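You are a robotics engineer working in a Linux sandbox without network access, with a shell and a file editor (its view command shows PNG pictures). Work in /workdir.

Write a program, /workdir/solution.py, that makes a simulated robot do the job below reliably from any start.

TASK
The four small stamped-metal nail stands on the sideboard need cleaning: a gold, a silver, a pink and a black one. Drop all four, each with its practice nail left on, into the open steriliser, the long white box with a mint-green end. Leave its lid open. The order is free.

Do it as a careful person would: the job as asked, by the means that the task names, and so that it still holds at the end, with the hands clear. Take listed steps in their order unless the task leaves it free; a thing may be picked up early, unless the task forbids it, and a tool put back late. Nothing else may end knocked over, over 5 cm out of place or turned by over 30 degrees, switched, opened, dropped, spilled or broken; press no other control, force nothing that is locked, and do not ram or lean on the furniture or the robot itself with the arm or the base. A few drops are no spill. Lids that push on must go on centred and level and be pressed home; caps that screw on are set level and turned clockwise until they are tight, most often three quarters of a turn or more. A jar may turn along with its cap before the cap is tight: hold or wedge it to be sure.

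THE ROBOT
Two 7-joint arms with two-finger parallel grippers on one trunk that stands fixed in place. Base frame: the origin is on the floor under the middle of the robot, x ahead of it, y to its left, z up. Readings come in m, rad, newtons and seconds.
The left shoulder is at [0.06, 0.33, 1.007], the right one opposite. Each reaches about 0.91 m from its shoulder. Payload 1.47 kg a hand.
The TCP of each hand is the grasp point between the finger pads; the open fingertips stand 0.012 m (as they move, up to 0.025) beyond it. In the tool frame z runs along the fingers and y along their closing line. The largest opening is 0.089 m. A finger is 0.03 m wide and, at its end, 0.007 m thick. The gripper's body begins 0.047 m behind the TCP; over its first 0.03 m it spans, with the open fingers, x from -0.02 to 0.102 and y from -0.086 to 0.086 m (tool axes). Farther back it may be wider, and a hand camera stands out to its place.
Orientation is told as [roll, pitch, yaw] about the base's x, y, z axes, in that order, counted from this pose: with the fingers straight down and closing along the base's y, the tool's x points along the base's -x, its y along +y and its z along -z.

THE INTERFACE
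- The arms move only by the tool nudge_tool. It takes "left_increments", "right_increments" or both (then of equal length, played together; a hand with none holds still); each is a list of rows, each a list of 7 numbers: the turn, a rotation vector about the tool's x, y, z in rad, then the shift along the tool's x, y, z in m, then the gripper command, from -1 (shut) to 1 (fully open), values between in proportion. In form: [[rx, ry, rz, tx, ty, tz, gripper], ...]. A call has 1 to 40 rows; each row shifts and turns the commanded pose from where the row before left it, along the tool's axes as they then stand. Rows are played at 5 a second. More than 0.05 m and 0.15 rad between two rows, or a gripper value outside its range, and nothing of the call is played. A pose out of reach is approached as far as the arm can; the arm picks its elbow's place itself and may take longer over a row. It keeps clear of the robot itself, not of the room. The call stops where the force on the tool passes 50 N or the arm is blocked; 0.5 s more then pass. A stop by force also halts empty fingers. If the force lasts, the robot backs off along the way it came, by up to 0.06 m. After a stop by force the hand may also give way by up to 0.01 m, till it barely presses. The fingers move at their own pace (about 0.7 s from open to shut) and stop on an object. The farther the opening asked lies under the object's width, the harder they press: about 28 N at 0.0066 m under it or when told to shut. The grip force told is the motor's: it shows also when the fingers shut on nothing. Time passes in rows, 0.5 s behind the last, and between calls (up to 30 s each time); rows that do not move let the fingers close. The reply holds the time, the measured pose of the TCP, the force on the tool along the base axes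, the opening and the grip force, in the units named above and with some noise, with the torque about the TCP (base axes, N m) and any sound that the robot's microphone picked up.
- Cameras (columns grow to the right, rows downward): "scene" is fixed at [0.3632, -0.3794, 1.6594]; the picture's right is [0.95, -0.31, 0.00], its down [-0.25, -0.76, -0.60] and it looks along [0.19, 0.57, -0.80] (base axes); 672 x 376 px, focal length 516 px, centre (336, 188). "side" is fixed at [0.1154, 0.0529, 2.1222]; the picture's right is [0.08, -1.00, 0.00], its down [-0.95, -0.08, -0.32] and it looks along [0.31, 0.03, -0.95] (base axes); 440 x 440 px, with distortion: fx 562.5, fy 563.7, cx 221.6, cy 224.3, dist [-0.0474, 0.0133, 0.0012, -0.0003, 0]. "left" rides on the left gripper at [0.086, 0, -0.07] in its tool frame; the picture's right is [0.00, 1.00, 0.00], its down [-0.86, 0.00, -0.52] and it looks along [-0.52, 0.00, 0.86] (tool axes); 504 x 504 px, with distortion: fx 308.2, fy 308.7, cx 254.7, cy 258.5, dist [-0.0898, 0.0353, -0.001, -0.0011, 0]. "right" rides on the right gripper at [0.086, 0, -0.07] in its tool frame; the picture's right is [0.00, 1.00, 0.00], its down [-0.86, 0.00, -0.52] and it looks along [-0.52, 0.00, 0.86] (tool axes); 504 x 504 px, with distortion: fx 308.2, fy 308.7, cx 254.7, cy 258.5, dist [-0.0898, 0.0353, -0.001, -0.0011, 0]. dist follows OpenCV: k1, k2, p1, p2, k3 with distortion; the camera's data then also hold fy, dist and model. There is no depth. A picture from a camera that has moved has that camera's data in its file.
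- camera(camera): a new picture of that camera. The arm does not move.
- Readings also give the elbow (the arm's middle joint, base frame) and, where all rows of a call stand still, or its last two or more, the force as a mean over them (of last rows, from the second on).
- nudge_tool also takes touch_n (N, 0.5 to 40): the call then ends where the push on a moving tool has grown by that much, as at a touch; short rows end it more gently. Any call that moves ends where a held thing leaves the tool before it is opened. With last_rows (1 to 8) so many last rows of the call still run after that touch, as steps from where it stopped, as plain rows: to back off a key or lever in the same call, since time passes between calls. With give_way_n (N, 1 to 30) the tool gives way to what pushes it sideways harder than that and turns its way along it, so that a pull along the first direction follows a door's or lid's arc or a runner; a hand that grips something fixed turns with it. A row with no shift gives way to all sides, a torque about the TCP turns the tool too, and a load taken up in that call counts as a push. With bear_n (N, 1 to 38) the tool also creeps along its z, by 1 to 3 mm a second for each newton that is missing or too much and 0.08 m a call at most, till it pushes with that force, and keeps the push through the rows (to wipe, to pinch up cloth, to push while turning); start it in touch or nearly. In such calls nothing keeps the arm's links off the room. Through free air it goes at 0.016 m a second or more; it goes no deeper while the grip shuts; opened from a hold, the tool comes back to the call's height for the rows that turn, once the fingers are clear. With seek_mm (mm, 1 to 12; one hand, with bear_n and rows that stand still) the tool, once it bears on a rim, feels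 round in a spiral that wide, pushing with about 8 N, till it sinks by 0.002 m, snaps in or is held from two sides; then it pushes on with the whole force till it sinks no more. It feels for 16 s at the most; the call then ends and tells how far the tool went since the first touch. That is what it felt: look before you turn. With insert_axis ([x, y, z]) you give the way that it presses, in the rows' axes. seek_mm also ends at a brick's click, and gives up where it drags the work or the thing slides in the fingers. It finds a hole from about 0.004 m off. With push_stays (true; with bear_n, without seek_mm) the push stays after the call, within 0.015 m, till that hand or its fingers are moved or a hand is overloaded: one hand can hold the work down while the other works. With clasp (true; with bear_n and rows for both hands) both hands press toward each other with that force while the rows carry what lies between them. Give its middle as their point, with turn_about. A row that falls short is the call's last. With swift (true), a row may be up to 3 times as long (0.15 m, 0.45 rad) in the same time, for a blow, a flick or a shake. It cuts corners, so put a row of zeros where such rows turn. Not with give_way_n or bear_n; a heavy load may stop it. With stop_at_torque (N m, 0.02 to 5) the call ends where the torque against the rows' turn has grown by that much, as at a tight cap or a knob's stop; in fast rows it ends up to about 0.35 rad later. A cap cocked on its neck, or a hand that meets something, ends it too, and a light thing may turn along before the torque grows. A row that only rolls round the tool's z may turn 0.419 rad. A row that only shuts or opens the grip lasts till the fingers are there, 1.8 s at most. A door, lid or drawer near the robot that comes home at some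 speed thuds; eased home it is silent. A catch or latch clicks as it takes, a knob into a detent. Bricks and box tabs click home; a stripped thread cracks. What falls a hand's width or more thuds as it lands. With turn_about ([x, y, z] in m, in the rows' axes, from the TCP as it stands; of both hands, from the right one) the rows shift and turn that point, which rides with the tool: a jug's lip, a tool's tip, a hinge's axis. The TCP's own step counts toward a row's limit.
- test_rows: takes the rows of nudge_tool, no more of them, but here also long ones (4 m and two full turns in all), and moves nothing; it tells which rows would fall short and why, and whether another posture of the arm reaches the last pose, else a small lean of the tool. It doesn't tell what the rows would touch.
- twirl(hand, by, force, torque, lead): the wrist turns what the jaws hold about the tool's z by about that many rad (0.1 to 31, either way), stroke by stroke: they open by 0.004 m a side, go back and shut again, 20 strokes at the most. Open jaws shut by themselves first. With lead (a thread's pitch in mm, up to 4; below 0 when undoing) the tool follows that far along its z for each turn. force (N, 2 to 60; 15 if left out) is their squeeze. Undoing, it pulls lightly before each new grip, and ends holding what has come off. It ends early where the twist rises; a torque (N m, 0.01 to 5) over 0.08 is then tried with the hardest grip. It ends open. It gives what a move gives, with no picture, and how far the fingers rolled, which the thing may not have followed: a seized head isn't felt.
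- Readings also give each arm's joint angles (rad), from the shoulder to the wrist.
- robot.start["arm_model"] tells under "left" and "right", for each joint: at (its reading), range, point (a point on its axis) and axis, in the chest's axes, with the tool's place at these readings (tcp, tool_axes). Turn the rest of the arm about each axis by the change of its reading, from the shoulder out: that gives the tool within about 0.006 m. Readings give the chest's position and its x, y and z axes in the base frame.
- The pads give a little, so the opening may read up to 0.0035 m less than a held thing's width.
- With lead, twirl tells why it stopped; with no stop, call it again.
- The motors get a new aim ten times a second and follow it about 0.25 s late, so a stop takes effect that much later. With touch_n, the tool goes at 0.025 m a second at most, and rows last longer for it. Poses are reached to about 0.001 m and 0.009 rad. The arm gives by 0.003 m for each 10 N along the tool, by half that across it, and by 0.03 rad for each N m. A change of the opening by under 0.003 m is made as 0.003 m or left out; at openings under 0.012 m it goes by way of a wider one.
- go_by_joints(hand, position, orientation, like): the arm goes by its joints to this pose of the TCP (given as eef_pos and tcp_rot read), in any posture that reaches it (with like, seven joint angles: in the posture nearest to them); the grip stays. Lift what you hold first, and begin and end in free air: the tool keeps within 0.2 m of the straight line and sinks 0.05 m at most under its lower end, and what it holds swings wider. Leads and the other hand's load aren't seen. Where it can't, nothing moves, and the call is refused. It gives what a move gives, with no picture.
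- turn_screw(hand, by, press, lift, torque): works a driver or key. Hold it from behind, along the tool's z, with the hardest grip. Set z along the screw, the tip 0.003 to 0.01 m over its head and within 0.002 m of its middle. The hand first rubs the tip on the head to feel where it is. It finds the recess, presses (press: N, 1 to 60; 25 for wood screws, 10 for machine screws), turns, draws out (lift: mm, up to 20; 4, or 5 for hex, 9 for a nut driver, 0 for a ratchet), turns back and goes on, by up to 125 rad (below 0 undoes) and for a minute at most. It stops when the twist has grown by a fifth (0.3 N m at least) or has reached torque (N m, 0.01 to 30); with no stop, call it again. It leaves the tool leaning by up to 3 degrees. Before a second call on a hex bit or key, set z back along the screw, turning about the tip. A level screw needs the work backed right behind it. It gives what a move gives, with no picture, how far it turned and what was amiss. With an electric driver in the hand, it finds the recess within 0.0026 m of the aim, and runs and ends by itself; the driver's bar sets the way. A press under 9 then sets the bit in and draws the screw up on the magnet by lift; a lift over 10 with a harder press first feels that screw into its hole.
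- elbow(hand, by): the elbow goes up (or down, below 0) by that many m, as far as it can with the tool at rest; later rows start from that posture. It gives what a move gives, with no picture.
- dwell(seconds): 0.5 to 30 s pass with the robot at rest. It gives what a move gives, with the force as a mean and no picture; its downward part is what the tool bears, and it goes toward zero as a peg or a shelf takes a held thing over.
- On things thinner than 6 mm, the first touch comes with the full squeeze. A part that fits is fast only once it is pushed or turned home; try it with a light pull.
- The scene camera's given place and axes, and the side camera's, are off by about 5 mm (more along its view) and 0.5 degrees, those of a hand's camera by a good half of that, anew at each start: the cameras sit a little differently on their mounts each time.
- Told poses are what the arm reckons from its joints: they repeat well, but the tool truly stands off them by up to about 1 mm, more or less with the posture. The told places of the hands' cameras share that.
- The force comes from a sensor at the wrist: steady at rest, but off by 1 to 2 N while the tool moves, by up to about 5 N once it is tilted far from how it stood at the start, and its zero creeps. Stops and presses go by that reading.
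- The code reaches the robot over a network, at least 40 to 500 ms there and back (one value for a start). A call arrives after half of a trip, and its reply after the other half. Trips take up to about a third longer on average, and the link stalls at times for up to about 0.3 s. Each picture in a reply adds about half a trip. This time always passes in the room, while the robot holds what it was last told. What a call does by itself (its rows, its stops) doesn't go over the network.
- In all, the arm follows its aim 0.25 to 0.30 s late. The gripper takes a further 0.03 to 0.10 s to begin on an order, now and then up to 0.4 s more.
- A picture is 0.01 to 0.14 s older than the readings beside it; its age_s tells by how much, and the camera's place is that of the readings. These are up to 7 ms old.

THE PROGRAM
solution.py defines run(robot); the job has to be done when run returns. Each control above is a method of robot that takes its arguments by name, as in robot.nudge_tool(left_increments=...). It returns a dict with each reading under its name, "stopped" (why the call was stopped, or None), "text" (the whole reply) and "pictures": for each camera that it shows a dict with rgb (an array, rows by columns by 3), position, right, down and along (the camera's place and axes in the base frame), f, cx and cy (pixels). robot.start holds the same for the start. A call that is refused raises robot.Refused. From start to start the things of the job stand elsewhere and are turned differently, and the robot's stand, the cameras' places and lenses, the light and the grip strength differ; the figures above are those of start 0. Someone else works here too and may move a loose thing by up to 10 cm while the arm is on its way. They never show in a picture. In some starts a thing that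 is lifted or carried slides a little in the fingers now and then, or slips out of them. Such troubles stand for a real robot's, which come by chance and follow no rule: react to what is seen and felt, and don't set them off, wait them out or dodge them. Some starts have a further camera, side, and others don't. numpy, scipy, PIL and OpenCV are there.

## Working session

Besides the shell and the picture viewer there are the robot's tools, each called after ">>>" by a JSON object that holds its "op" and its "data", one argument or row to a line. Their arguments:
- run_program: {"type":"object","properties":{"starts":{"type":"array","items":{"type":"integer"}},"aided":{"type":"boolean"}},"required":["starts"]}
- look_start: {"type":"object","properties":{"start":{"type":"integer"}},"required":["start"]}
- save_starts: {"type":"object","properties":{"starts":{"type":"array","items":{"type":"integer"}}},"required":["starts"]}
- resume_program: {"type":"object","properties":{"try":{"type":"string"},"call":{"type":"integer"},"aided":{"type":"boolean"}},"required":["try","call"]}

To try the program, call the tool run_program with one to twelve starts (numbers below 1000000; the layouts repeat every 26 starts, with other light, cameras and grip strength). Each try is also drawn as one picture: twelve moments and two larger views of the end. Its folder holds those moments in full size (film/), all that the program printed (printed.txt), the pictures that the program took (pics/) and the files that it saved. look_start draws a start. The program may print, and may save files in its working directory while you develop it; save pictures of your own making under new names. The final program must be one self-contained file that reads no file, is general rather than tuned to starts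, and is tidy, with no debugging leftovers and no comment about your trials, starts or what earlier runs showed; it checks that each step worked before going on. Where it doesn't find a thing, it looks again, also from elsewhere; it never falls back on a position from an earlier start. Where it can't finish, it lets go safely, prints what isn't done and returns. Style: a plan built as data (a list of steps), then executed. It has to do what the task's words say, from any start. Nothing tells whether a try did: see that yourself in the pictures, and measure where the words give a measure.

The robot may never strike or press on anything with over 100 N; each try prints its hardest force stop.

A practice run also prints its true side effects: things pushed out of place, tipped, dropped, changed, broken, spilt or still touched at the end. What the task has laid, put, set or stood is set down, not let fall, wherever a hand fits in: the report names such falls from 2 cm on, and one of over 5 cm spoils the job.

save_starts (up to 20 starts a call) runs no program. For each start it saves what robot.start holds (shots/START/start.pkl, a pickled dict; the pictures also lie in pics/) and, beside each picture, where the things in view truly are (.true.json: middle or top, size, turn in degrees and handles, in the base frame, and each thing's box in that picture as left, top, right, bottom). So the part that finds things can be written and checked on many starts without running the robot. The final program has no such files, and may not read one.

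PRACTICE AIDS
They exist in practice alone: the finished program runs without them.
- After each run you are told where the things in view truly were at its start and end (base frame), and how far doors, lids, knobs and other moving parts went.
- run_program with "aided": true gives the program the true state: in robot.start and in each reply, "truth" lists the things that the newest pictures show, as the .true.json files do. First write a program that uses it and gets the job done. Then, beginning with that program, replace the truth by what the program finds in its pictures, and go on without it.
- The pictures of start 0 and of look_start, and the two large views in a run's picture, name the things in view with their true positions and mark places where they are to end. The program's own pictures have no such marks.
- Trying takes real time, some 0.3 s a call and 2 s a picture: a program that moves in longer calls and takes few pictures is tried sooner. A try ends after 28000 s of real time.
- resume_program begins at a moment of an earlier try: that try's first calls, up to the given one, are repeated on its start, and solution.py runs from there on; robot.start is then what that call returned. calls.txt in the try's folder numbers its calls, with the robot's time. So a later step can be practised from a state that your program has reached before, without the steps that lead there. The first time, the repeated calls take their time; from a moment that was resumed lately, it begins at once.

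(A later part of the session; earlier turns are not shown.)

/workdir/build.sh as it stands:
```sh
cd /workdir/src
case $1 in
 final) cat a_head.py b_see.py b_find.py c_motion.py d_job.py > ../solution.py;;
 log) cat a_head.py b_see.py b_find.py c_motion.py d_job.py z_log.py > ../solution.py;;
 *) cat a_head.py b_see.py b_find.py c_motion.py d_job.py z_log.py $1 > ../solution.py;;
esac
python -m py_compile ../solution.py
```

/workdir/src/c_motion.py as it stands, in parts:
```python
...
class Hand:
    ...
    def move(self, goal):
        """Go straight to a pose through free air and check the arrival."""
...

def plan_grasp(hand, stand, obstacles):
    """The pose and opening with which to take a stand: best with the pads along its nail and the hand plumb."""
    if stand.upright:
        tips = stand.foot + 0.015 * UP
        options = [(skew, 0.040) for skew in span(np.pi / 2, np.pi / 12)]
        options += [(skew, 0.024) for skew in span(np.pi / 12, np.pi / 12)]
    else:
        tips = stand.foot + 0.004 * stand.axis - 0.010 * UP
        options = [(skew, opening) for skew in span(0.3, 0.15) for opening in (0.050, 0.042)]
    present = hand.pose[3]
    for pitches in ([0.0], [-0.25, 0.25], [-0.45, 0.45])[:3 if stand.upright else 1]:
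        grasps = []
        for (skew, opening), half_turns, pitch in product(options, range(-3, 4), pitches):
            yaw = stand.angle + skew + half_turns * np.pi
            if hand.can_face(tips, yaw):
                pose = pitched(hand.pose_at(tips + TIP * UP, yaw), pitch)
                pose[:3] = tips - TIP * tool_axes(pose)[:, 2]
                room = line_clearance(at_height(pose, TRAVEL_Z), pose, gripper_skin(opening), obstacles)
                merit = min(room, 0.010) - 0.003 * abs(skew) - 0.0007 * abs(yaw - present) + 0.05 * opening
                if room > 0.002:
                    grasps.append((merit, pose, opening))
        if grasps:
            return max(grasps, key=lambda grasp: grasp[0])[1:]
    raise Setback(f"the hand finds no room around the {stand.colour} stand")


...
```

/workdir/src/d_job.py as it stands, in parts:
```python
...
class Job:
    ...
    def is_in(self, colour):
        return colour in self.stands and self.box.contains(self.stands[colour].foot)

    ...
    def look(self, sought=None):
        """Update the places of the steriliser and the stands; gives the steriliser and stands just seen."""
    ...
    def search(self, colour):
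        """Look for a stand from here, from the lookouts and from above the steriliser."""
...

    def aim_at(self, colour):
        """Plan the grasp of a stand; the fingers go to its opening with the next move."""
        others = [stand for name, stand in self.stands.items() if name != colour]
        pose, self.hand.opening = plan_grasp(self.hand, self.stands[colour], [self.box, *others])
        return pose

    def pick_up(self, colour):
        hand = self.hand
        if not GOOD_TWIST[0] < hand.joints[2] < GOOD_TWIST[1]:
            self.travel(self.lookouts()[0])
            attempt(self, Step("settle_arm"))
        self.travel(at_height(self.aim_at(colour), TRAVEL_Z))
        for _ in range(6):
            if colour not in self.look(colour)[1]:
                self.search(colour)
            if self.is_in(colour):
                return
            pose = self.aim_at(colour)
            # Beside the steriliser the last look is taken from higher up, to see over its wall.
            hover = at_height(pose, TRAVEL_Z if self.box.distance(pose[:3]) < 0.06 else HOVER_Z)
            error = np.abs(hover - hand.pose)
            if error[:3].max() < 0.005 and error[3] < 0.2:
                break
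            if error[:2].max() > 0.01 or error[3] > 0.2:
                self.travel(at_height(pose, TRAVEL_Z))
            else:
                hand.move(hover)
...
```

```bash
cd /workdir && cat src/b_see.py src/b_find.py; cat src/z_log.py src/y_p8.py; ls runs | tail -30
```

```text
# ---------------------------------------------------------------- seeing

def outline(corners, step, closed=False):
    """Points along a line through these corners, and the line's direction at each."""
    corners = np.array([*corners, corners[0]] if closed else corners, float)
    lengths = np.concatenate([[0], np.cumsum(np.linalg.norm(np.diff(corners, axis=0), axis=1))])
    marks = np.linspace(0, lengths[-1], max(round(lengths[-1] / step), 1) + 1)
    ends = np.column_stack([np.interp(marks, lengths, column) for column in corners.T])
    return np.stack([(ends[1:] + ends[:-1]) / 2, np.diff(ends, axis=0)], axis=1)


def rounded(us, vs, z, radius):
    """The corners of a level rectangle whose own corners are rounded."""
    corners = []
    for quarter, (i, j) in enumerate([(1, 1), (0, 1), (0, 0), (1, 0)]):
        centre = np.array([us[i] + radius * (1 - 2 * i), vs[j] + radius * (1 - 2 * j), z])
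        corners += [centre + radius * heading(np.pi / 2 * (quarter + part)) for part in np.linspace(0, 1, 7)]
    return corners


def circle(u, v, z, radius):
    return rounded((u - radius, u + radius), (v - radius, v + radius), z, radius)


def placed(places, points, shift=1):
    """Points of a model at each of several places (x, y, heading); directions go without the shift."""
    x, y, yaw = np.atleast_2d(places).T[..., None]
    c, s = np.cos(yaw), np.sin(yaw)
    u, v, z = points.T
    return np.stack([shift * x + c * u - s * v, shift * y + s * u + c * v, z + 0 * x], axis=-1)


def gradient(image):
    return (cv2.Scharr(image, cv2.CV_32F, 1, 0) + 1j * cv2.Scharr(image, cv2.CV_32F, 0, 1)) / 32


class View:
    """A picture of the hand camera, with its colours against white and its edges."""

    def __init__(self, picture, shift):
        self.axes = np.array([picture["right"], picture["down"], picture["along"]], float)
        self.eye = np.array(picture["position"]) + shift @ self.axes
        self.focal = np.array([picture["f"], picture.get("fy", picture["f"])])
        self.centre = np.array([picture["cx"], picture["cy"]])
        self.dist = np.array(picture.get("dist", np.zeros(5)), np.float32)
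        self.rgb = cv2.GaussianBlur(np.asarray(picture["rgb"], np.float32), (0, 0), 0.8)
        self.free = np.ones(self.rgb.shape[:2], np.float32)

        brightness = self.rgb.sum(axis=2)
        white = np.median(self.rgb[brightness >= np.median(brightness)], axis=0)
        red, green, blue = cv2.split(cv2.GaussianBlur(np.log((self.rgb + 8) / (white + 8)), (0, 0), 1.0))
        self.mint = (green - red > 0.07) & (green - blue > -0.01) & (green > -1.0)
        self.nail = np.exp(-(((red + blue) / 2 - green - 0.085) / 0.04) ** 2) * (green > -0.9)
        black, yellowish, reddish = red < -0.95, blue - green < -0.25, red - green > 0.14
        lit = ~black & (blue - green < 0.14)
        self.metal = {"black": black, "gold": lit & yellowish, "pink": lit & ~yellowish & reddish,
                      "silver": lit & ~yellowish & ~reddish}

        # Each edge is a complex number: its angle is twice the gradient's, and its size at most one.
        root = np.sqrt((self.rgb + 8) / (white + 8))
        slope = gradient(root)
        steepness = np.linalg.norm(slope, axis=2) + 1e-7
        ridge = np.maximum(steepness - cv2.GaussianBlur(steepness, (0, 0), 2.5), 0) ** 2
        ridge /= cv2.dilate(ridge, np.ones((3, 3))) + (2 * np.percentile(steepness, 40)) ** 2
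        self.edges = ridge * (slope ** 2).sum(axis=2) / steepness ** 2
        self.blurred = {}

    def outlined(self, mask):
        """This view with the outline of a mask among its edges, which shadows beside a thing don't blur."""
        border = (gradient(cv2.GaussianBlur(mask.astype(np.float32), (0, 0), 0.8)) / 0.38) ** 2
        other = copy(self)
        other.edges, other.blurred = np.where(np.abs(border) > np.abs(self.edges), border, self.edges), {}
        return other

    def project(self, points):
        q = ((points - self.eye) @ self.axes.T).astype(np.float32)
        depth = np.maximum(q[..., 2], 1e-3)
        x, y = np.clip(q[..., 0] / depth, -2, 2), np.clip(q[..., 1] / depth, -2, 2)
        k1, k2, p1, p2, k3 = self.dist
        r = np.minimum(x * x + y * y, 2.0)
        gain = 1 + r * (k1 + r * (k2 + r * k3))
        bent = [x * gain + 2 * p1 * x * y + p2 * (r + 2 * x * x), y * gain + p1 * (r + 2 * y * y) + 2 * p2 * x * y]
        return np.stack(bent, axis=-1) * self.focal + self.centre

    def rays(self, pixels):
        flat = (np.asarray(pixels, float).reshape(-1, 1, 2) - self.centre) / self.focal
        flat = cv2.undistortPoints(flat, np.eye(3), self.dist).reshape(-1, 2)
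        return np.column_stack([flat, np.ones(len(flat))]) @ self.axes

    def at_level(self, mask, z):
        """Where the pixels of a mask lie over the sideboard if they are at this height."""
        if not mask.any():
            return np.zeros((0, 2))
        rays = self.rays(np.argwhere(mask)[:, ::-1])
        spots = self.eye[:2] + rays[:, :2] * (z - self.eye[2]) / np.minimum(rays[:, 2:], -1e-3)
        return spots[((spots > WORK_AREA[0]) & (spots < WORK_AREA[1])).all(axis=1)]

    def sample(self, image, points):
        """The image's values where these points appear; zero outside the picture."""
        pixels = self.project(points).astype(np.float32)
        layers = np.atleast_3d(image.astype(np.float32, copy=False)).transpose(2, 0, 1)
        values = [map_coordinates(layer, [pixels[..., 1], pixels[..., 0]], order=1) for layer in layers]
        return values[0] if image.ndim == 2 else np.stack(values, axis=-1)

    def hide(self, shapes):
        """Leave out the part of the picture that these shapes cover; each is a cloud of points."""
        free = np.ones_like(self.free)
        for shape in shapes:
            cv2.fillConvexPoly(free, cv2.convexHull(self.project(shape).round().astype(np.int32)), 0)
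        self.free *= cv2.erode(free, np.ones((7, 7)))
        self.mint &= self.free > 0
        self.nail *= self.free
        self.blurred = {}

    def in_sight(self, points, box, margin=0.0):
        """Which points are in the picture and hidden neither by the gripper nor by the steriliser."""
        sight = self.eye - points
        line = points + np.arange(0.008, 0.15, 0.004)[:, None, None] * sight / np.linalg.norm(sight, axis=1)[:, None]
        return (self.sample(self.free, points) > 0.5) & (box.distance(line).min(axis=0) > margin)

    def agreement(self, points, directions, blur):
        """From -1 to 1: how well an edge of the picture runs through each point in its direction."""
        if blur not in self.blurred:
            field = np.dstack([self.edges.real, self.edges.imag]) * self.free[..., None]
            self.blurred[blur] = cv2.GaussianBlur(field.astype(np.float32), (0, 0), blur)
        along = (self.project(points + 0.1 * directions) - self.project(points)) @ [1, 1j]
        found = self.sample(self.blurred[blur], points) @ [1, -1j]
        return -(found * along ** 2).real / (np.abs(along) ** 2 + 1e-12)

    def fit(self, model, places, blur):
        """For each place of a model of edges, the agreement at each of its points."""
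        return self.agreement(placed(places, model[:, 0]), placed(places, model[:, 1], shift=0), blur)

    def support(self, model, place):
        """The best agreement within two pixels or so of each point of a model."""
        slack = 0.003 * np.linalg.norm([*place[:2], RIM] - self.eye)
        return self.fit(model, place + slack * grid(span(2, 1), span(2, 1), [0]), 0.7).max(axis=0)

    def best(self, model, places, blur):
        return places[self.fit(model, places, blur).sum(axis=1).argmax()]

    def climb(self, model, place, blur, steps):
        """Move a model uphill in agreement, by these steps in x, y and heading."""
        moves = grid(*([0, -step, step] if step else [0] for step in steps))
        for _ in range(12):
            place, before = self.best(model, place + moves, blur), place
            if np.array_equal(place, before):
                break
        return place


def camera_shift(view, pose):
    """How far the camera sits from its told place, in its own axes; None if the tips are unclear."""
    tips = place_points(pose, OPEN_TIP * [[1, -1, 1], [1, 1, 1]])
    found = []
    for u, v in view.project(tips).astype(int):
        patch = cv2.resize(view.rgb[v - 30:v + 35, u - 40:u + 40].max(axis=2), None, fx=4, fy=4)
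        dark = patch < np.percentile(patch, [8, 75]) @ [0.65, 0.35]
        labels = cv2.connectedComponents(dark.astype(np.uint8))[1]
        finger = dark & (labels == np.bincount(labels[-1], dark[-1]).argmax())
        top = np.argmax(finger.sum(axis=1) > 30)
        run = np.flatnonzero(finger[min(top + 12, len(finger) - 1)])
        if top == 0 or not 66 < len(run) < 94:
            return None
        found.append([u - 40.5 + (run.mean() + 0.5) / 4, v - 30.5 + top / 4])
    rays = view.rays(found)
    across = tips[1] - tips[0]
    eye = tips.mean(axis=0) - rays.mean(axis=0) * (across @ across) / ((rays[1] - rays[0]) @ across)
    shift = view.axes @ (eye - view.eye)
    return shift if np.linalg.norm(shift) < 0.018 and abs(found[0][1] - found[1][1]) < 5 else None
# ---------------------------------------------------------------- finding the things

def on_lid(u, up):
    return u, HINGE_V + up * np.sin(LID_LEAN), RIM + up * np.cos(LID_LEAN)


# The steriliser's edges: its opening, the rim's two ends, the lamp, the lid, the display and the button.
STERILISER_EDGES = np.vstack([
    outline(rounded((-0.131, 0.074), (-0.051, 0.047), RIM, 0.008), 0.006, closed=True),
    outline([(-0.1375, -0.04, RIM - 0.003), (-0.1375, 0.04, RIM - 0.003)], 0.006),
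    outline([(0.077, -0.04, RIM), (0.077, 0.04, RIM)], 0.006),
    outline([(-0.11, 0.0355, RIM - 0.013), (0.05, 0.0355, RIM - 0.013)], 0.012),
    outline([on_lid(-0.137, 0), on_lid(-0.137, 0.112), on_lid(0.079, 0.112), on_lid(0.079, 0)], 0.008),
    outline(rounded((0.093, 0.128), (0.010, 0.028), PANEL, 0.0005), 0.003, closed=True),
    outline(circle(0.112, -0.021, PANEL + 0.001, 0.009), 0.003, closed=True)])
MINT_SPOTS = grid([0.090, 0.110, 0.130], [-0.042, -0.002, 0.041], [PANEL])
WHITE_SPOTS = np.vstack([grid([-0.12, -0.03, 0.06], [-0.053, 0.0, 0.05], [RIM]), [[0.112, -0.021, PANEL]]])


def peaks(places, scores, apart):
    """The best places that lie apart from each other, best first."""
    found = []
    while len(places) and len(found) < 24:
        found.append(places[np.argmax(scores)])
        far = np.linalg.norm((places - found[-1])[:, :2], axis=1) > apart
        places, scores = places[far], scores[far]
    return found


def steriliser_support(view, place, share=0.4):
    """How well the edges in sight agree, both lengthwise and across; at least this share counts as in sight."""
    support = view.support(STERILISER_EDGES, place)
    seen = view.sample(view.free, placed(place, STERILISER_EDGES[:, 0]))[0]
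    lengthwise = np.abs(STERILISER_EDGES[:, 1]).argmax(axis=1) == 0
    return min(support[part].mean() / max(seen[part].mean(), share) for part in (lengthwise, ~lengthwise))


def settle_steriliser(view, seed):
    near = grid(span(0.0075, 0.0015), span(0.0075, 0.0015), span(0.03, 0.01))
    place = view.best(STERILISER_EDGES[::2], seed + near, 1.5)
    return view.climb(STERILISER_EDGES, place, 1.0, (0.0005, 0.0005, 0.004))


def steriliser_seeds(view):
    """Rough places of the steriliser that put its green end on the green in the picture."""
    mint = view.at_level(view.mint, PANEL - 0.015)
    if len(mint) < 150:
        return []
    places = grid(span(0.048, 0.008), span(0.048, 0.008), np.radians(np.arange(-180, 180, 3)))
    places[:, :2] += np.median(mint, axis=0) - placed(places * [0, 0, 1], MINT_SPOTS).mean(axis=1)[:, :2]
    greenness = view.sample(2 * view.mint - view.free, placed(places, MINT_SPOTS)).mean(axis=1)
    greenness -= view.sample(view.mint, placed(places, WHITE_SPOTS)).mean(axis=1)
    likely = np.argsort(-greenness)[:5000]
    merit = view.fit(STERILISER_EDGES[::3], places[likely], 4.0).mean(axis=1) + 0.03 * greenness[likely]
    return [view.climb(STERILISER_EDGES, place, 4.0, (0.003, 0.003, 0.02))
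            for place in peaks(places[likely], merit, 0.012)[:4]]


def find_steriliser(view, known):
    """The steriliser as the picture shows it; the known one if only a part shows and agrees; else None."""
    places = [] if known is None else [settle_steriliser(view, known.place)]
    if not places or steriliser_support(view, places[0]) < 0.45:
        places += [settle_steriliser(view, seed) for seed in steriliser_seeds(view)]
    supports = [steriliser_support(view, place) for place in places]
    if places and max(supports) > 0.32:
        x, y, yaw = places[np.argmax(supports)]
        return Steriliser(x, y, wrap(yaw))
    return known if known and steriliser_support(view, places[0], share=0.1) > 0.32 else None


FOOT_EDGES = outline(circle(0, 0, 0.002, FOOT_RADIUS), 0.003, closed=True)
FOOT_SPOTS = outline(circle(0, 0, 0.006, 0.012), 0.002, closed=True)[:, 0]
STEM_EDGES = np.vstack([outline([(0, side, 0.015), (0, side, 0.032)], 0.0015) for side in (-0.0044, 0.0044)])
BODY_SPOTS = np.vstack([grid([0], [-0.002, 0.002], span(0.009, 0.003) + 0.021),
                        outline(circle(0, 0, 0.002, 0.013), 0.006, closed=True)[:, 0]])
BESIDE_STEM = grid([0], [-0.008, 0.008], span(0.006, 0.003) + 0.024)
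NAIL_EDGES = outline([(along, side * half, NAIL_HEIGHT) for side in (1, -1) for along, half in NAIL_PROFILE[::side]],
                     0.002)
NAIL_SPOTS = grid([-0.011, -0.008, -0.005, 0.005, 0.008, 0.011], [-0.002, 0, 0.002], [NAIL_HEIGHT])
BESIDE_NAIL = grid(span(0.012, 0.004), [-0.010, 0.010], [NAIL_HEIGHT])

# A stand that has tipped over rests on its foot's rim and the long edge of its nail.
TIPPED = Rotation.from_euler("y", 107, degrees=True).as_matrix().T
TIPPED_FOOT = np.array([-0.0344, 0, 0.0163])
NAIL_ACROSS = NAIL_SPOTS[:, [1, 0, 2]]


def colour_of(view, points):
    """The colour of the metal at these points, leaving out those that a nail covers."""
    bare = points[view.sample(view.nail, points) < 0.7]
    votes = [view.sample(view.metal[colour], bare).sum() for colour in COLOURS]
    return COLOURS[np.argmax(votes)] if len(bare) > 3 and max(votes) > 0.45 * len(bare) else None


def nail_places(view, box, level, height, likeness):
    """Places over which the picture may show a nail at this height; far, slanting sights are left out."""
    nails = cv2.dilate((view.nail > likeness).astype(np.uint8), np.ones((7, 7)))
    cells = np.unique(np.round(view.at_level(nails, level + height) / 0.002), axis=0) * 0.002
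    places = np.column_stack([cells, np.zeros(len(cells))])
    steep = np.linalg.norm(cells - view.eye[:2], axis=1) < 1.8 * (view.eye[2] - level)
    return places[steep & (box.contains(places) == (level == FLOOR))]


def fit_nail(view, places, level):
    """The place that best lays a nail on one in the picture, and how much that stands out from its sides."""
    lift = level * UP
    on_nail, beside = (view.sample(view.nail, placed(places, spots + lift)).mean(axis=1)
                       for spots in (NAIL_SPOTS, BESIDE_NAIL))
    best = np.argmax(on_nail - beside + view.fit(NAIL_EDGES + [lift, 0 * lift], places, 1.0).mean(axis=1))
    return places[best], on_nail[best] - beside[best]


def upright_stands(view, box, level):
    """Stands that stand at this level: a round foot with a nail over its middle."""
    lift = level * UP
    foot_edges = FOOT_EDGES + [lift, 0 * lift]
    places = nail_places(view, box, level, NAIL_HEIGHT, 0.6)
    for place in peaks(places, view.fit(foot_edges, places, 1.5).mean(axis=1), 0.010):
        place = view.climb(foot_edges, place, 1.0, (0.0004, 0.0004, 0))
        seen = view.in_sight(placed(place, foot_edges[:, 0])[0], box)
        roundness = view.support(foot_edges, place)[seen].sum() / max(seen.sum(), 0.75 * len(seen))
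        turns = place + grid(span(0.0015, 0.0015), span(0.0015, 0.0015), np.radians(np.arange(0, 360, 5)))
        nail, contrast = fit_nail(view, turns, level)
        metal = placed(place, FOOT_SPOTS + lift)[0]
        colour = colour_of(view, metal[view.in_sight(metal, box)])
        score = 2 * roundness + contrast
        if colour and seen.mean() > 0.5 and roundness > 0.2 and contrast > 0.55 and score > 1.15:
            yield Stand(colour, np.array([*place[:2], level]), UP, nail[2], score)


def screened_stands(view, box, known):
    """A known stand whose foot the steriliser hides from here, if its nail shows where it should."""
    if known is not None and known.upright and view.in_sight(known.foot + FOOT_EDGES[:, 0], box).mean() < 0.8:
        near = [*known.foot[:2], known.angle] + grid(span(0.008, 0.001), span(0.008, 0.001), span(0.3, 0.1))
        nail, contrast = fit_nail(view, near, known.foot[2])
        if contrast > 0.45:
            yield Stand(known.colour, np.array([*nail[:2], known.foot[2]]), UP, nail[2], contrast)


def tipped_stands(view, box, level, colour):
    """Stands of this colour that lie on their side at this level: a foot, a stem, and a nail across its end."""
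    foot = TIPPED_FOOT + level * UP
    edges = np.vstack([FOOT_EDGES, STEM_EDGES]) @ TIPPED + [foot, 0 * foot]
    metal = view.metal[colour]

    def share(image, spots, places):
        return view.sample(image, placed(places, spots @ TIPPED + foot)).mean(axis=1)

    def merit(places, blur):
        return (2 * view.fit(edges, places, blur).mean(axis=1) + 0.5 * share(view.nail, NAIL_ACROSS, places)
                + share(metal, BODY_SPOTS, places) - 0.3 * share(metal, BESIDE_STEM, places))

    cells = nail_places(view, box, level, 0.006, 0.35)[::2]
    places = (cells[:, None] + grid([0], [0], np.radians(np.arange(0, 360, 8)))).reshape(-1, 3)
    places = places[share(metal, BODY_SPOTS[::3], places) > 0.6]
    for place in peaks(places, merit(places, 2.0), 0.010):
        near = place + grid(span(0.003, 0.001), span(0.003, 0.001), span(0.12, 0.04))
        place = near[merit(near, 1.0).argmax()]
        support = view.support(edges, place)
        shape = min(part.mean() for part in [support[:len(FOOT_EDGES)], *np.split(support[len(FOOT_EDGES):], 2)])
        on_nail = max(share(view.nail, NAIL_ACROSS + up * UP, place)[0] for up in span(0.002, 0.001))
        seen = view.in_sight(placed(place, edges[:, 0])[0], box).mean()
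        score = merit(place, 1.0)[0]
        if seen > 0.75 and shape > 0.17 and on_nail > 0.17 and score > 1.28:
            axis = placed(place, TIPPED[2:], shift=0)[0, 0]
            yield Stand(colour, placed(place, foot[None])[0, 0], axis, place[2], score)


def find_stands(view, box, sought=None, known=None):
    """The clearest stand of each colour, no two in one place.

    The sought colour is also looked for by its nail alone, if its place is known, and on its side.
    """
    stands = {}

    def admit(candidates):
        for stand in sorted(candidates, key=lambda stand: -stand.score):
            if all(np.linalg.norm(stand.foot - other.foot) > 0.024 for other in stands.values()):
                stands.setdefault(stand.colour, stand)

    admit(stand for level in (TOP, FLOOR) for stand in upright_stands(view, box, level))
    admit(screened_stands(view, box, known))
    if sought is not None and sought not in stands:
        # Silver is told by its shape alone, so the other stands are left out whole; else their nails will do.
        view.hide(stand.skin() if sought == "silver" else stand.nail() for stand in stands.values())
        view = view if sought == "silver" else view.outlined(view.metal[sought])
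        admit(stand for level in (TOP, FLOOR) for stand in tipped_stands(view, box, level, sought))
    return stands


FLOOR_SPOTS = grid(CAVITY_MID + span(0.084, 0.002), span(0.032, 0.002), [FLOOR + 0.008])


def floor_clutter(view, box, stands):
    """Which spots of the steriliser's floor are in sight, and which show something other than these stands."""
    view.hide(stand.skin() for stand in stands)
    view.free = cv2.erode(view.free, np.ones((7, 7)))
    spots = box.to_world(FLOOR_SPOTS)
    edges = cv2.GaussianBlur(np.abs(view.edges), (0, 0), 1.0)
    coloured = ((view.nail > 0.6) | view.metal["pink"] | view.metal["gold"]).astype(np.uint8)
    busy = (view.sample(edges, spots) > 0.33) | (view.sample(cv2.erode(coloured, np.ones((3, 3))), spots) > 0.5)
    return view.in_sight(spots, box, margin=0.005), busy




import pickle, time
TRUTH=[[]]
_run=run
def run(robot):
    global JOB
    cam=robot.camera; nudge=robot.nudge_tool; state={'n':0,'last':robot.start,'elb':0,'calls':0,'job':None}
    class Proxy:
        start=robot.start; Refused=robot.Refused
        def camera(s,camera):
            r=cam(camera=camera); TRUTH[0]=r.get('truth',[]); state['n']+=1; job=state['job']
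            pickle.dump(dict(picture=r['pictures'][camera],truth=TRUTH[0],pose=job.hand.pose,gap=job.hand.gap,load=job.load if job.hand.holding else None,shift=job.camera_shift,
                 box=None if job.box is None else (job.box.x,job.box.y,job.box.yaw)),open(f"v{state['n']:02d}.pkl",'wb'))
            LOG.write(f"look {state['n']}\n"); LOG.flush()
            return r
        def go_by_joints(s,**k): return s.note(robot.go_by_joints(**k))
        def nudge_tool(s,**k): return s.note(nudge(**k))
        def note(s,r):
            pass; state['elb']=max(state['elb'],r['left_elbow'][1])
            LOG.write(f"{r['clock']} {r['left_eef_pos']} {r['left_tcp_rot']} F{r['left_ft_force']} gap {r['left_finger_gap']} {r['left_finger_force']} j7 {r['left_joint angles'][6]} elb {r['left_elbow']} q {r['left_joint angles'][:3]} {(r['stopped'] or '')[:90]} {[l for l in r['text'].splitlines() if 'sound' in l or 'heard' in l]}\n"); LOG.flush()
            return r
    LOG=open('log.txt','w')
    init=Job.__init__
    def init2(self,r): init(self,r); state['job']=self
    Job.__init__=init2
    look=Job.look
    def look2(self,*a):
        b,s=look(self,*a); LOG.write(f"   box {None if b is None else np.round([b.x,b.y,np.degrees(b.yaw)],4)} "+' '.join(f"{k}{np.round(v.foot,4)}a{np.degrees(v.angle):.0f}s{v.score:.2f}{'' if v.upright else 'LYING'}" for k,v in s.items())+f' clutter {self.clutter.sum()}\n'); return b,s
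    Job.look=look2
    t=time.process_time(); _run(Proxy()); print('max elbow y',state['elb'],'cpu',round(time.process_time()-t,1))

_plain=_run
def _run(robot):
    rng=np.random.default_rng(int(robot.start['left_eef_pos'][0]*1e4)+int(robot.start["right_eef_pos"][1]*1e4)%97+11)
    st={'carry':0,'was':False,'n':0,'last':robot.start}
    drops={int(k):int(rng.integers(2,5)) for k in rng.choice(np.arange(1,5),2,replace=False)}; print('drops',drops)
    class P:
        start=robot.start; Refused=robot.Refused
        camera=robot.camera; go_by_joints=robot.go_by_joints
        def nudge_tool(s,**k):
            rows=k.get('left_increments'); l=st['last']
            held=rows is not None and rows[0][6]==-1 and l['left_finger_force']>5 and 0.005<l['left_finger_gap']<0.04
            if held and not st['was']: st['carry']+=1; st['n']=0
            st['was']=held
            if held:
                st['n']+=1
                if drops.get(st['carry'])==st['n'] and len(rows)>2:
                    cut=int(rng.integers(2,len(rows)))
                    r=robot.nudge_tool(left_increments=rows[:cut-1]+[rows[cut-1][:6]+[-0.1]]+[[0]*6+[-0.1]]*2)
                    r=robot.nudge_tool(left_increments=[[0]*6+[-1]]*1)
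                    print('DROP at',r['clock'],r['left_eef_pos'],r['left_finger_gap'],[l for l in r['text'].splitlines() if 'heard' in l])
                    r=dict(r); r['stopped']='emulated slip'; st['last']=r; return r
            st['last']=robot.nudge_tool(**k); return st['last']
    _plain(P())
016_start28
016_start30
016_start31
016_start37
016_start41
016_start45
017_start0
017_start1
017_start2
017_start3
018_start0
019_start18
019_start19
019_start4
019_start7
020_start15
020_start16
020_start18
020_start19
021_start19
022_start13
022_start15
022_start17
022_start9
023_start10
023_start12
023_start14
023_start18
023_start5
023_start6
```

```bash
cd /workdir && python - <<'E'
import re
p='src/c_motion.py'; s=open(p).read()
s=s.replace('''def plan_grasp(hand, stand, obstacles):
    """The pose and opening with which to take a stand: best with the pads along its nail and the hand plumb."""
''','''def plan_grasp(hand, stand, obstacles, turn_cost):
    """The pose and opening with which to take a stand: best with the pads along its nail and the hand plumb."""
''')
s=s.replace("- 0.0007 * abs(yaw - present) +","- turn_cost * abs(yaw - present) +")
open(p,'w').write(s)
p='src/d_job.py'; s=open(p).read()
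s=s.replace('''    def aim_at(self, colour):
        """Plan the grasp of a stand; the fingers go to its opening with the next move."""
        others = [stand for name, stand in self.stands.items() if name != colour]
        pose, self.hand.opening = plan_grasp(self.hand, self.stands[colour], [self.box, *others])
        return pose
''','''    def aim_at(self, colour, corrections=0):
        """Plan the grasp of a stand; the fingers go to its opening with the next move.

        With each correction the hand holds more to its present heading, so that the aim settles.
        """
        obstacles = [self.box, *(stand for name, stand in self.stands.items() if name != colour)]
        pose, self.hand.opening = plan_grasp(self.hand, self.stands[colour], obstacles, 0.0007 * 4 ** corrections)
        return pose
''')
s=s.replace('''        for _ in range(6):
            if colour not in self.look(colour)[1]:
                self.search(colour)
            if self.is_in(colour):
                return
            pose = self.aim_at(colour)
''','''        for corrections in range(6):
            if colour not in self.look(colour)[1]:
                self.search(colour)
            if self.is_in(colour):
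                return
            pose = self.aim_at(colour, corrections)
''')
open(p,'w').write(s)
E
grep -n "plan_grasp" dev_*.py; cat runs/023_start18/printed.txt; cat runs/023_start18/calls.txt | awk 'NR>1' | sed -n 60,140p | cut -c1-110
```

```text
dev_gr.py:26:            try: S.plan_grasp(h,m,[box,*others]); ok=True
drops {3: 3, 1: 2}
DROP at 38.4 [0.4079, 0.2477, 0.9306] 0.0 []
Trying again: the stand slipped out of the fingers.
DROP at 115.9 [0.3996, -0.0098, 0.931] 0.0 []
Trying again: the stand slipped out of the fingers.
Trying again: the stand slipped out of the fingers.
Trying again: the pink stand does not stay in one place.
Trying again: the pink stand does not stay in one place.
Trying again: the pink stand does not stay in one place.
All four stands are in the steriliser, with their nails on.
max elbow y 0.3451 cpu 37.8
61 114.6 s nudge_tool
62 115.9 s nudge_tool
63 117.1 s nudge_tool
64 118.8 s nudge_tool
65 118.9 s camera
66 120.9 s nudge_tool
67 121.1 s camera
68 123.5 s nudge_tool
69 123.6 s camera
70 125.6 s nudge_tool
71 128.0 s nudge_tool
72 129.7 s nudge_tool
73 131.8 s nudge_tool
74 134.4 s nudge_tool
75 136.9 s nudge_tool
76 137.0 s camera
77 139.8 s nudge_tool
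78 139.9 s camera
79 142.5 s nudge_tool
80 146.6 s nudge_tool
81 147.8 s nudge_tool
82 149.4 s nudge_tool
83 151.1 s nudge_tool
84 152.5 s nudge_tool
85 152.8 s camera
86 156.0 s nudge_tool
87 159.9 s nudge_tool
88 160.0 s camera
89 162.4 s nudge_tool
90 162.5 s camera
91 164.6 s nudge_tool
92 167.1 s nudge_tool
93 169.0 s nudge_tool
94 171.0 s nudge_tool
95 173.1 s nudge_tool
96 174.4 s nudge_tool
97 176.1 s nudge_tool
98 176.3 s camera
99 178.9 s nudge_tool
100 179.1 s camera
101 181.8 s nudge_tool
102 182.0 s camera
103 184.9 s nudge_tool
104 185.0 s camera
105 187.7 s nudge_tool
106 187.8 s camera
107 190.8 s nudge_tool
108 190.9 s camera
109 193.8 s nudge_tool
110 193.9 s camera
111 196.7 s nudge_tool
112 198.0 s nudge_tool
113 198.1 s camera
114 201.0 s nudge_tool
115 201.1 s camera
116 203.6 s nudge_tool
117 203.7 s camera
118 206.1 s nudge_tool
119 208.1 s nudge_tool
120 208.3 s camera
121 211.1 s nudge_tool
122 211.2 s camera
123 213.7 s nudge_tool
124 213.9 s camera
125 216.4 s nudge_tool
126 218.4 s nudge_tool
127 218.6 s camera
128 221.4 s nudge_tool
129 222.7 s nudge_tool
130 222.8 s camera
131 225.7 s nudge_tool
132 225.9 s camera
133 228.8 s nudge_tool
134 229.0 s camera
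135 231.5 s nudge_tool
136 231.6 s camera
137 234.0 s nudge_tool
138 236.1 s nudge_tool
139 236.2 s camera
140 239.0 s nudge_tool
141 239.1 s camera
```

```bash
cd /workdir && cat runs/023_start5/printed.txt; grep -n "" runs/023_start5/log.txt | sed -n 95,190p | cut -c1-230
```

```text
drops {2: 2, 4: 3}
DROP at 81.8 [0.6213, 0.1019, 0.9288] 0.0 []
Trying again: the stand slipped out of the fingers.
DROP at 144.1 [0.6585, 0.117, 0.9295] 0.0 []
Trying again: the stand slipped out of the fingers.
Trying again: the stand slipped out of the fingers.
Trying again: the pink stand does not stay in one place.
Trying again: the pink stand does not stay in one place.
Trying again: the pink stand does not stay in one place.
The step put_in failed: the pink stand could not be put in.
Trying again: the pink stand was not found.
Trying again: the pink stand was not found.
Trying again: the pink stand was not found.
Trying again: the pink stand was not found.
Trying again: the pink stand was not found.
The step put_in failed: the pink stand could not be put in.
Not done: the pink stand was not seen in the steriliser with its nail on.
max elbow y 0.3902 cpu 187.0
95:161.7 [0.5733, 0.1049, 0.9302] [-0.002, 0.0, 0.864] F[0.3, -0.3, -0.2] gap 0.05 0.0 j7 -1.834 elb [0.1961, 0.2799, 1.2672] q [0.307, 0.332, 0.122]  []
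96:look 20
97:   box None  clutter 0
98:look 21
99:   box None  clutter 0
100:167.9 [0.4006, -0.0508, 0.9302] [0.005, 0.002, 0.9] F[0.2, 0.0, -0.1] gap 0.05 0.1 j7 -1.358 elb [0.138, 0.2631, 1.286] q [0.562, 0.182, 0.297]  []
101:170.5 [0.3984, -0.049, 1.1197] [-0.007, -0.3, 0.899] F[0.3, -0.1, 0.0] gap 0.05 0.0 j7 -1.229 elb [0.13, 0.2489, 1.2849] q [0.689, 0.195, 0.347]  []
102:look 22
103:   box [  0.715    0.0845 -80.1979] gold[ 0.4888 -0.0328  0.8   ]a270s1.80 clutter 0
104:174.7 [0.3987, -0.0488, 0.9299] [-0.002, -0.005, 0.904] F[0.2, -0.1, -0.2] gap 0.05 0.1 j7 -1.346 elb [0.136, 0.2648, 1.287] q [0.543, 0.169, 0.318]  []
105:178.1 [0.7104, 0.1133, 0.9287] [-0.005, -0.005, 0.173] F[0.2, -0.2, -0.2] gap 0.05 0.0 j7 -2.588 elb [0.3091, 0.2618, 1.156] q [0.227, 0.873, 0.197]  []
106:look 23
107:   box [  0.716    0.0865 -80.427 ] black[0.714 0.052 0.812]a190s1.94 silver[0.706  0.0932 0.812 ]a190s1.73 clutter 0
108:181.1 [0.7198, 0.0535, 0.9304] [-0.068, -0.108, 0.171] F[0.3, -0.1, -0.4] gap 0.05 0.0 j7 -2.51 elb [0.304, 0.244, 1.155] q [0.297, 0.876, 0.208]  []
109:look 24
110:   box [  0.7161   0.0867 -80.8648] black[0.7144 0.0516 0.812 ]a190s1.95 silver[0.7064 0.0932 0.812 ]a190s1.70 clutter 0
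111:184.9 [0.6999, 0.1738, 0.9297] [-0.004, -0.004, 0.206] F[0.1, -0.1, -0.4] gap 0.05 0.1 j7 -2.628 elb [0.2891, 0.2929, 1.1931] q [0.113, 0.719, 0.208]  []
112:look 25
113:   box [  0.7161   0.0867 -80.8648] black[0.7144 0.052  0.812 ]a190s2.05 silver[0.7064 0.0928 0.812 ]a190s1.75 clutter 0
114:189.3 [0.43, -0.0014, 0.9309] [0.005, 0.003, 0.3] F[0.3, -0.1, -0.1] gap 0.05 0.1 j7 -2.065 elb [0.1363, 0.281, 1.2901] q [0.347, 0.14, 0.401]  []
115:191.9 [0.43, 0.0005, 1.1198] [-0.003, -0.297, 0.304] F[0.6, -0.3, -0.4] gap 0.05 0.1 j7 -1.963 elb [0.0801, 0.297, 1.302] q [0.391, -0.054, 0.443]  []
116:look 26
117:   box [  0.7136   0.0857 -79.9481] gold[ 0.488 -0.032  0.8  ]a270s1.75 pink[0.5753 0.1083 0.8163]a227s1.48LYING clutter 0
118:196.3 [0.431, 0.001, 0.9295] [0.002, -0.002, 0.307] F[0.1, -0.2, 0.0] gap 0.05 0.0 j7 -2.063 elb [0.1348, 0.281, 1.2909] q [0.347, 0.133, 0.394]  []
119:198.8 [0.5727, 0.1048, 0.9299] [-0.003, -0.001, 0.824] F[0.2, -0.3, -0.3] gap 0.05 0.0 j7 -1.864 elb [0.1969, 0.2829, 1.2669] q [0.271, 0.332, 0.166]  []
120:look 27
121:   box None pink[0.5742 0.1082 0.8163]a230s1.41LYING clutter 0
122:202.6 [0.5716, 0.1051, 0.8849] [0.002, 0.002, 0.867] F[0.3, -0.3, -0.1] gap 0.05 0.0 j7 -1.813 elb [0.2088, 0.2801, 1.2601] q [0.274, 0.38, 0.159]  []
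123:look 28
124:   box None  clutter 0
125:205.8 [0.5713, 0.1056, 0.93] [0.002, 0.002, 0.867] F[0.0, -0.2, -0.2] gap 0.05 0.0 j7 -1.82 elb [0.196, 0.284, 1.2669] q [0.267, 0.33, 0.168]  []
126:look 29
127:   box None pink[0.5738 0.1088 0.8163]a229s1.34LYING clutter 0
128:209.8 [0.5716, 0.1054, 0.8853] [-0.003, -0.002, 0.845] F[0.3, -0.1, -0.1] gap 0.05 0.0 j7 -1.833 elb [0.2081, 0.2809, 1.2611] q [0.264, 0.375, 0.169]  []
129:look 30
130:   box None pink[0.5742 0.1082 0.8163]a230s1.59LYING clutter 0
131:213.0 [0.5714, 0.1054, 0.8731] [0.002, 0.002, 0.866] F[0.3, -0.3, 0.0] gap 0.05 0.2 j7 -1.812 elb [0.2131, 0.279, 1.257] q [0.267, 0.396, 0.166]  []
132:216.2 [0.5716, 0.1056, 0.8288] [0.002, 0.002, 0.874] F[0.4, -0.2, 0.2] gap 0.05 0.0 j7 -1.791 elb [0.228, 0.275, 1.2458] q [0.271, 0.463, 0.161]  []
133:218.4 [0.5716, 0.1055, 0.8292] [0.002, 0.002, 0.874] F[0.5, -0.2, 0.3] gap 0.0317 21.9 j7 -1.791 elb [0.228, 0.275, 1.2458] q [0.271, 0.463, 0.161]  []
134:220.6 [0.5713, 0.1055, 0.9186] [0.002, 0.002, 0.874] F[0.3, -0.1, -0.5] gap 0.0 16.3 j7 -1.808 elb [0.2, 0.284, 1.2662] q [0.255, 0.342, 0.183] stopped in row 7 (left hand): the held thing left the tool; the commanded pose is 
135:222.1 [0.5713, 0.1055, 0.9187] [0.002, 0.002, 0.874] F[0.3, -0.1, -0.2] gap 0.0 16.6 j7 -1.808 elb [0.2, 0.284, 1.2662] q [0.255, 0.342, 0.182]  []
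136:224.1 [0.5713, 0.1055, 0.9187] [0.002, 0.002, 0.874] F[0.4, -0.1, -0.1] gap 0.0158 0.1 j7 -1.808 elb [0.2, 0.284, 1.2662] q [0.255, 0.342, 0.182]  []
137:225.8 [0.5714, 0.1055, 0.9304] [0.002, 0.0, 0.874] F[0.2, -0.1, -0.3] gap 0.0158 0.1 j7 -1.81 elb [0.197, 0.2849, 1.2669] q [0.253, 0.33, 0.185]  []
138:look 31
139:   box None  clutter 0
140:230.4 [0.3996, -0.0501, 0.9296] [0.0, -0.002, 0.903] F[0.6, 0.0, -0.1] gap 0.0158 0.0 j7 -1.344 elb [0.1389, 0.265, 1.2869] q [0.506, 0.178, 0.356]  []
141:233.0 [0.4001, -0.0494, 1.1198] [0.0, -0.295, 0.899] F[0.3, -0.1, 0.0] gap 0.0158 0.0 j7 -1.225 elb [0.1339, 0.249, 1.2839] q [0.639, 0.208, 0.403]  []
142:look 32
143:   box [  0.7151   0.0847 -80.2918] gold[ 0.4888 -0.032   0.8   ]a270s1.82 clutter 0
144:237.1 [0.4009, -0.0494, 0.93] [0.004, -0.005, 0.895] F[0.3, -0.3, -0.1] gap 0.0158 0.1 j7 -1.349 elb [0.1402, 0.2661, 1.2861] q [0.489, 0.183, 0.372]  []
145:240.4 [0.7094, 0.1149, 0.9295] [-0.012, -0.007, 0.175] F[0.4, -0.2, -0.6] gap 0.0158 0.1 j7 -2.564 elb [0.3092, 0.27, 1.159] q [0.176, 0.864, 0.29]  []
146:look 33
147:   box [  0.7166   0.0862 -80.521 ] black[0.7144 0.052  0.812 ]a190s1.94 silver[0.7064 0.0932 0.812 ]a190s1.72 clutter 0
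148:243.3 [0.7203, 0.0544, 0.9308] [-0.068, -0.112, 0.164] F[0.5, -0.1, 0.0] gap 0.0158 0.0 j7 -2.491 elb [0.3061, 0.2512, 1.1549] q [0.253, 0.881, 0.295]  []
149:look 34
150:   box [  0.7161   0.0863 -80.9679] black[0.714  0.0516 0.812 ]a190s1.95 silver[0.706  0.0928 0.812 ]a190s1.75 clutter 0
151:247.2 [0.6995, 0.1723, 0.9299] [-0.005, -0.002, 0.215] F[0.2, -0.1, -0.3] gap 0.0158 0.1 j7 -2.604 elb [0.2901, 0.2969, 1.193] q [0.087, 0.724, 0.253]  []
152:look 35
153:   box [  0.7161   0.0863 -80.9679] black[0.7144 0.0516 0.812 ]a190s2.05 silver[0.7064 0.0928 0.812 ]a190s1.78 clutter 0
154:251.4 [0.4296, 0.0003, 0.9292] [0.004, -0.002, 0.298] F[0.5, 0.0, -0.1] gap 0.0158 0.0 j7 -2.061 elb [0.136, 0.2829, 1.291] q [0.297, 0.134, 0.452]  []
155:254.0 [0.4308, -0.0002, 1.1204] [0.002, -0.295, 0.304] F[0.6, -0.2, -0.2] gap 0.0158 0.1 j7 -1.962 elb [0.0822, 0.2959, 1.3019] q [0.344, -0.045, 0.492]  []
156:look 36
157:   box [  0.7131   0.0858 -79.822 ] gold[ 0.488 -0.032  0.8  ]a270s1.73 pink[0.5668 0.1096 0.8   ]a280s1.19 clutter 0
158:258.4 [0.4303, 0.0003, 0.9292] [-0.002, -0.008, 0.302] F[0.2, -0.2, 0.1] gap 0.04 0.0 j7 -2.058 elb [0.1347, 0.283, 1.2911] q [0.304, 0.131, 0.443]  []
159:262.2 [0.5675, 0.1093, 0.9304] [0.007, -0.001, 1.74] F[0.3, -0.1, -0.2] gap 0.04 0.0 j7 -0.948 elb [0.194, 0.2868, 1.269] q [0.243, 0.318, 0.19]  []
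160:look 37
161:   box [  0.7131   0.0858 -79.822 ] pink[0.5667 0.1027 0.8163]a62s1.81LYING clutter 0
162:266.1 [0.5681, 0.1066, 0.9296] [-0.002, -0.002, 1.082] F[0.3, 0.0, -0.1] gap 0.05 0.0 j7 -1.576 elb [0.1971, 0.292, 1.269] q [0.173, 0.325, 0.278]  []
163:look 38
164:   box None  clutter 0
165:look 39
166:   box None  clutter 0
167:272.2 [0.3995, -0.0509, 0.9308] [-0.004, 0.003, 0.901] F[0.4, 0.1, 0.0] gap 0.05 0.0 j7 -1.33 elb [0.1421, 0.269, 1.2868] q [0.403, 0.183, 0.466]  []
168:274.8 [0.4007, -0.0507, 1.1197] [0.007, -0.304, 0.895] F[0.5, -0.2, 0.0] gap 0.05 0.2 j7 -1.21 elb [0.1411, 0.2479, 1.281] q [0.567, 0.234, 0.504]  []
169:look 40
170:   box [  0.715    0.085  -80.3125] gold[ 0.4888 -0.0324  0.8   ]a270s1.84 clutter 0
171:279.9 [0.4008, -0.051, 0.9296] [-0.003, -0.002, 0.899] F[0.2, -0.1, 0.0] gap 0.05 0.0 j7 -1.326 elb [0.1442, 0.2687, 1.2861] q [0.4, 0.19, 0.471]  []
172:283.5 [0.7108, 0.1139, 0.928] [-0.008, -0.003, 0.168] F[0.4, 0.0, -0.3] gap 0.05 0.1 j7 -2.557 elb [0.312, 0.2712, 1.154] q [0.166, 0.887, 0.326]  []
173:look 41
174:   box [  0.7161   0.0863 -80.6035] black[0.7144 0.052  0.812 ]a190s1.96 silver[0.7064 0.0932 0.812 ]a190s1.71 clutter 0
175:287.0 [0.7193, 0.0543, 0.9304] [-0.066, -0.108, 0.174] F[0.3, 0.3, -0.1] gap 0.05 0.1 j7 -2.468 elb [0.3071, 0.2518, 1.1531] q [0.239, 0.888, 0.33]  []
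176:look 42
177:   box [  0.7156   0.0888 -80.9473] black[0.714  0.0512 0.812 ]a190s1.96 silver[0.706  0.0928 0.812 ]a190s1.75 clutter 0
178:290.9 [0.7006, 0.1736, 0.9295] [-0.007, -0.003, 0.208] F[0.3, -0.2, -0.1] gap 0.05 0.1 j7 -2.587 elb [0.293, 0.3039, 1.191] q [0.037, 0.737, 0.335]  []
179:look 43
180:   box [  0.7156   0.0888 -80.9473] black[0.7144 0.052  0.812 ]a190s2.03 silver[0.7064 0.0928 0.812 ]a190s1.77 clutter 0
181:295.4 [0.4298, 0.0002, 0.9299] [0.005, -0.003, 0.293] F[0.5, -0.2, -0.3] gap 0.05 0.0 j7 -2.051 elb [0.138, 0.285, 1.291] q [0.216, 0.143, 0.536]  []
182:297.9 [0.4311, 0.0002, 1.1208] [0.0, -0.295, 0.306] F[0.4, -0.1, -0.1] gap 0.05 0.0 j7 -1.967 elb [0.0812, 0.2951, 1.302] q [0.262, -0.052, 0.569]  []
183:look 44
184:   box [  0.7136   0.0858 -80.0305] gold[ 0.488 -0.032  0.8  ]a270s1.75 pink[0.5668 0.1092 0.8   ]a275s1.22 clutter 0
185:302.2 [0.4297, 0.0004, 0.9293] [0.002, -0.005, 0.309] F[0.6, -0.1, 0.0] gap 0.04 0.0 j7 -2.042 elb [0.1367, 0.2849, 1.291] q [0.232, 0.138, 0.518]  []
186:305.8 [0.5667, 0.1089, 0.9293] [0.004, 0.0, 1.656] F[0.4, -0.1, -0.1] gap 0.04 0.1 j7 -1.012 elb [0.195, 0.2919, 1.2688] q [0.178, 0.319, 0.264]  []
187:look 45
188:   box None pink[0.5667 0.1027 0.8163]a62s1.79LYING clutter 0
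189:309.9 [0.5693, 0.106, 0.9304] [0.0, 0.0, 1.077] F[0.4, 0.0, -0.1] gap 0.05 0.0 j7 -1.567 elb [0.2, 0.2958, 1.268] q [0.117, 0.333, 0.34]  []
190:look 46
```

```bash
cd /workdir && sed -i 's/S.plan_grasp(h,m,\[box,\*others\])/S.plan_grasp(h,m,[box,*others],0.0007)/' dev_gr.py && sh build.sh log && awk '$2>140 && $2<152 || $2>220 && $2<232' runs/023_start5/calls.txt
```

```text
67 140.1 s camera
68 142.5 s nudge_tool
69 144.1 s nudge_tool
70 145.7 s nudge_tool
71 147.6 s nudge_tool
72 148.0 s camera
73 151.9 s nudge_tool
105 220.6 s nudge_tool
106 222.1 s nudge_tool
107 224.1 s nudge_tool
108 225.8 s nudge_tool
109 226.2 s camera
110 230.4 s nudge_tool
```

>>> {"op": "resume_program", "data": {
  "try": "023_start18",
  "call": 97,
  "aided": true
}}

```text
start 18: the program ran to its end; ended at 268 s after 51 calls; force stops 0; side effects: none; picture: runs/024_start18/film.png
truly, at the start (base frame, m): gold nail stand middle [0.44, -0.03, 0.818], turned -90.0 degrees; tool steriliser middle [0.649, 0.002, 0.834], turned 7.0 degrees; silver nail stand middle [0.44, 0.16, 0.818], turned -90.0 degrees; black nail stand middle [0.44, 0.25, 0.818], turned -90.0 degrees; pink nail stand middle [0.43, 0.07, 0.818], turned 0.0 degrees; practice nail middle [0.44, -0.03, 0.836], turned -90.0 degrees; disinfectant spray trigger middle [0.5, -0.319, 0.98], turned to -0.0 degrees (shut 0.0, open 20.0); practice nail middle [0.44, 0.25, 0.836], turned -90.0 degrees; practice nail middle [0.43, 0.07, 0.836], turned 0.0 degrees; steriliser lid middle [0.612, 0.071, 0.915], turned to 105.0 degrees (shut 0.0, open 105.0); practice nail middle [0.44, 0.16, 0.836], turned -90.0 degrees; disinfectant spray middle [0.5, -0.35, 0.912], turned -90.0 degrees;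 sand polish bottle middle [0.658, -0.166, 1.334], turned -77.0 degrees; tool steriliser plug middle [0.788, -0.2, 0.92], turned -90.0 degrees
truly, at the end (base frame, m): gold nail stand middle [0.556, -0.017, 0.83], turned -82.0 degrees; tool steriliser middle [0.649, 0.002, 0.834], turned 7.0 degrees; silver nail stand middle [0.643, -0.006, 0.83], turned -83.0 degrees; black nail stand middle [0.691, 0.001, 0.83], turned -80.0 degrees; pink nail stand middle [0.598, -0.013, 0.83], turned 98.0 degrees; disinfectant spray trigger middle [0.5, -0.319, 0.98], turned to -0.0 degrees (shut 0.0, open 20.0); practice nail middle [0.556, -0.017, 0.848], turned -82.0 degrees; steriliser lid middle [0.612, 0.071, 0.915], turned to 105.0 degrees (shut 0.0, open 105.0); practice nail middle [0.598, -0.013, 0.848], turned 98.0 degrees; sand polish bottle middle [0.658, -0.166, 1.334], turned -77.0 degrees; disinfectant spray middle [0.5, -0.35, 0.912], turned -90.0 degrees; practice nail middle [0.643, -0.006, 0.848], turned -83.0 degrees; practice nail middle [0.691, 0.001, 0.848], turned -80.0 degrees; sponge middle [0.47, -0.48, 0.816]; steriliser start button middle [0.761, -0.005, 0.868], slid to -0.0 (shut 0.0, open 0.002)
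truly, parts that move: disinfectant spray trigger turns from 0 (shut) to 20 (open) degrees: -0 at the start, -0 to -0 on the way, -0 at the end; steriliser lid turns from 0 (shut) to 105 (open) degrees: 105 at the start, 105 to 105 on the way, 105 at the end; steriliser start button slides from 0 (shut) to 2 (open) mm: -0 at the start, -0 to -0 on the way, -0 at the end; left sideboard door turns from 0 (shut) to 108 (open) degrees: 0 at the start, 0 to 0 on the way, 0 at the end; top sideboard drawer slides from 0 (shut) to 308 (open) mm: 0 at the start, 0 to 0 on the way, 0 at the end
All four stands are in the steriliser, with their nails on.
max elbow y 0.2859 cpu 8.5
```

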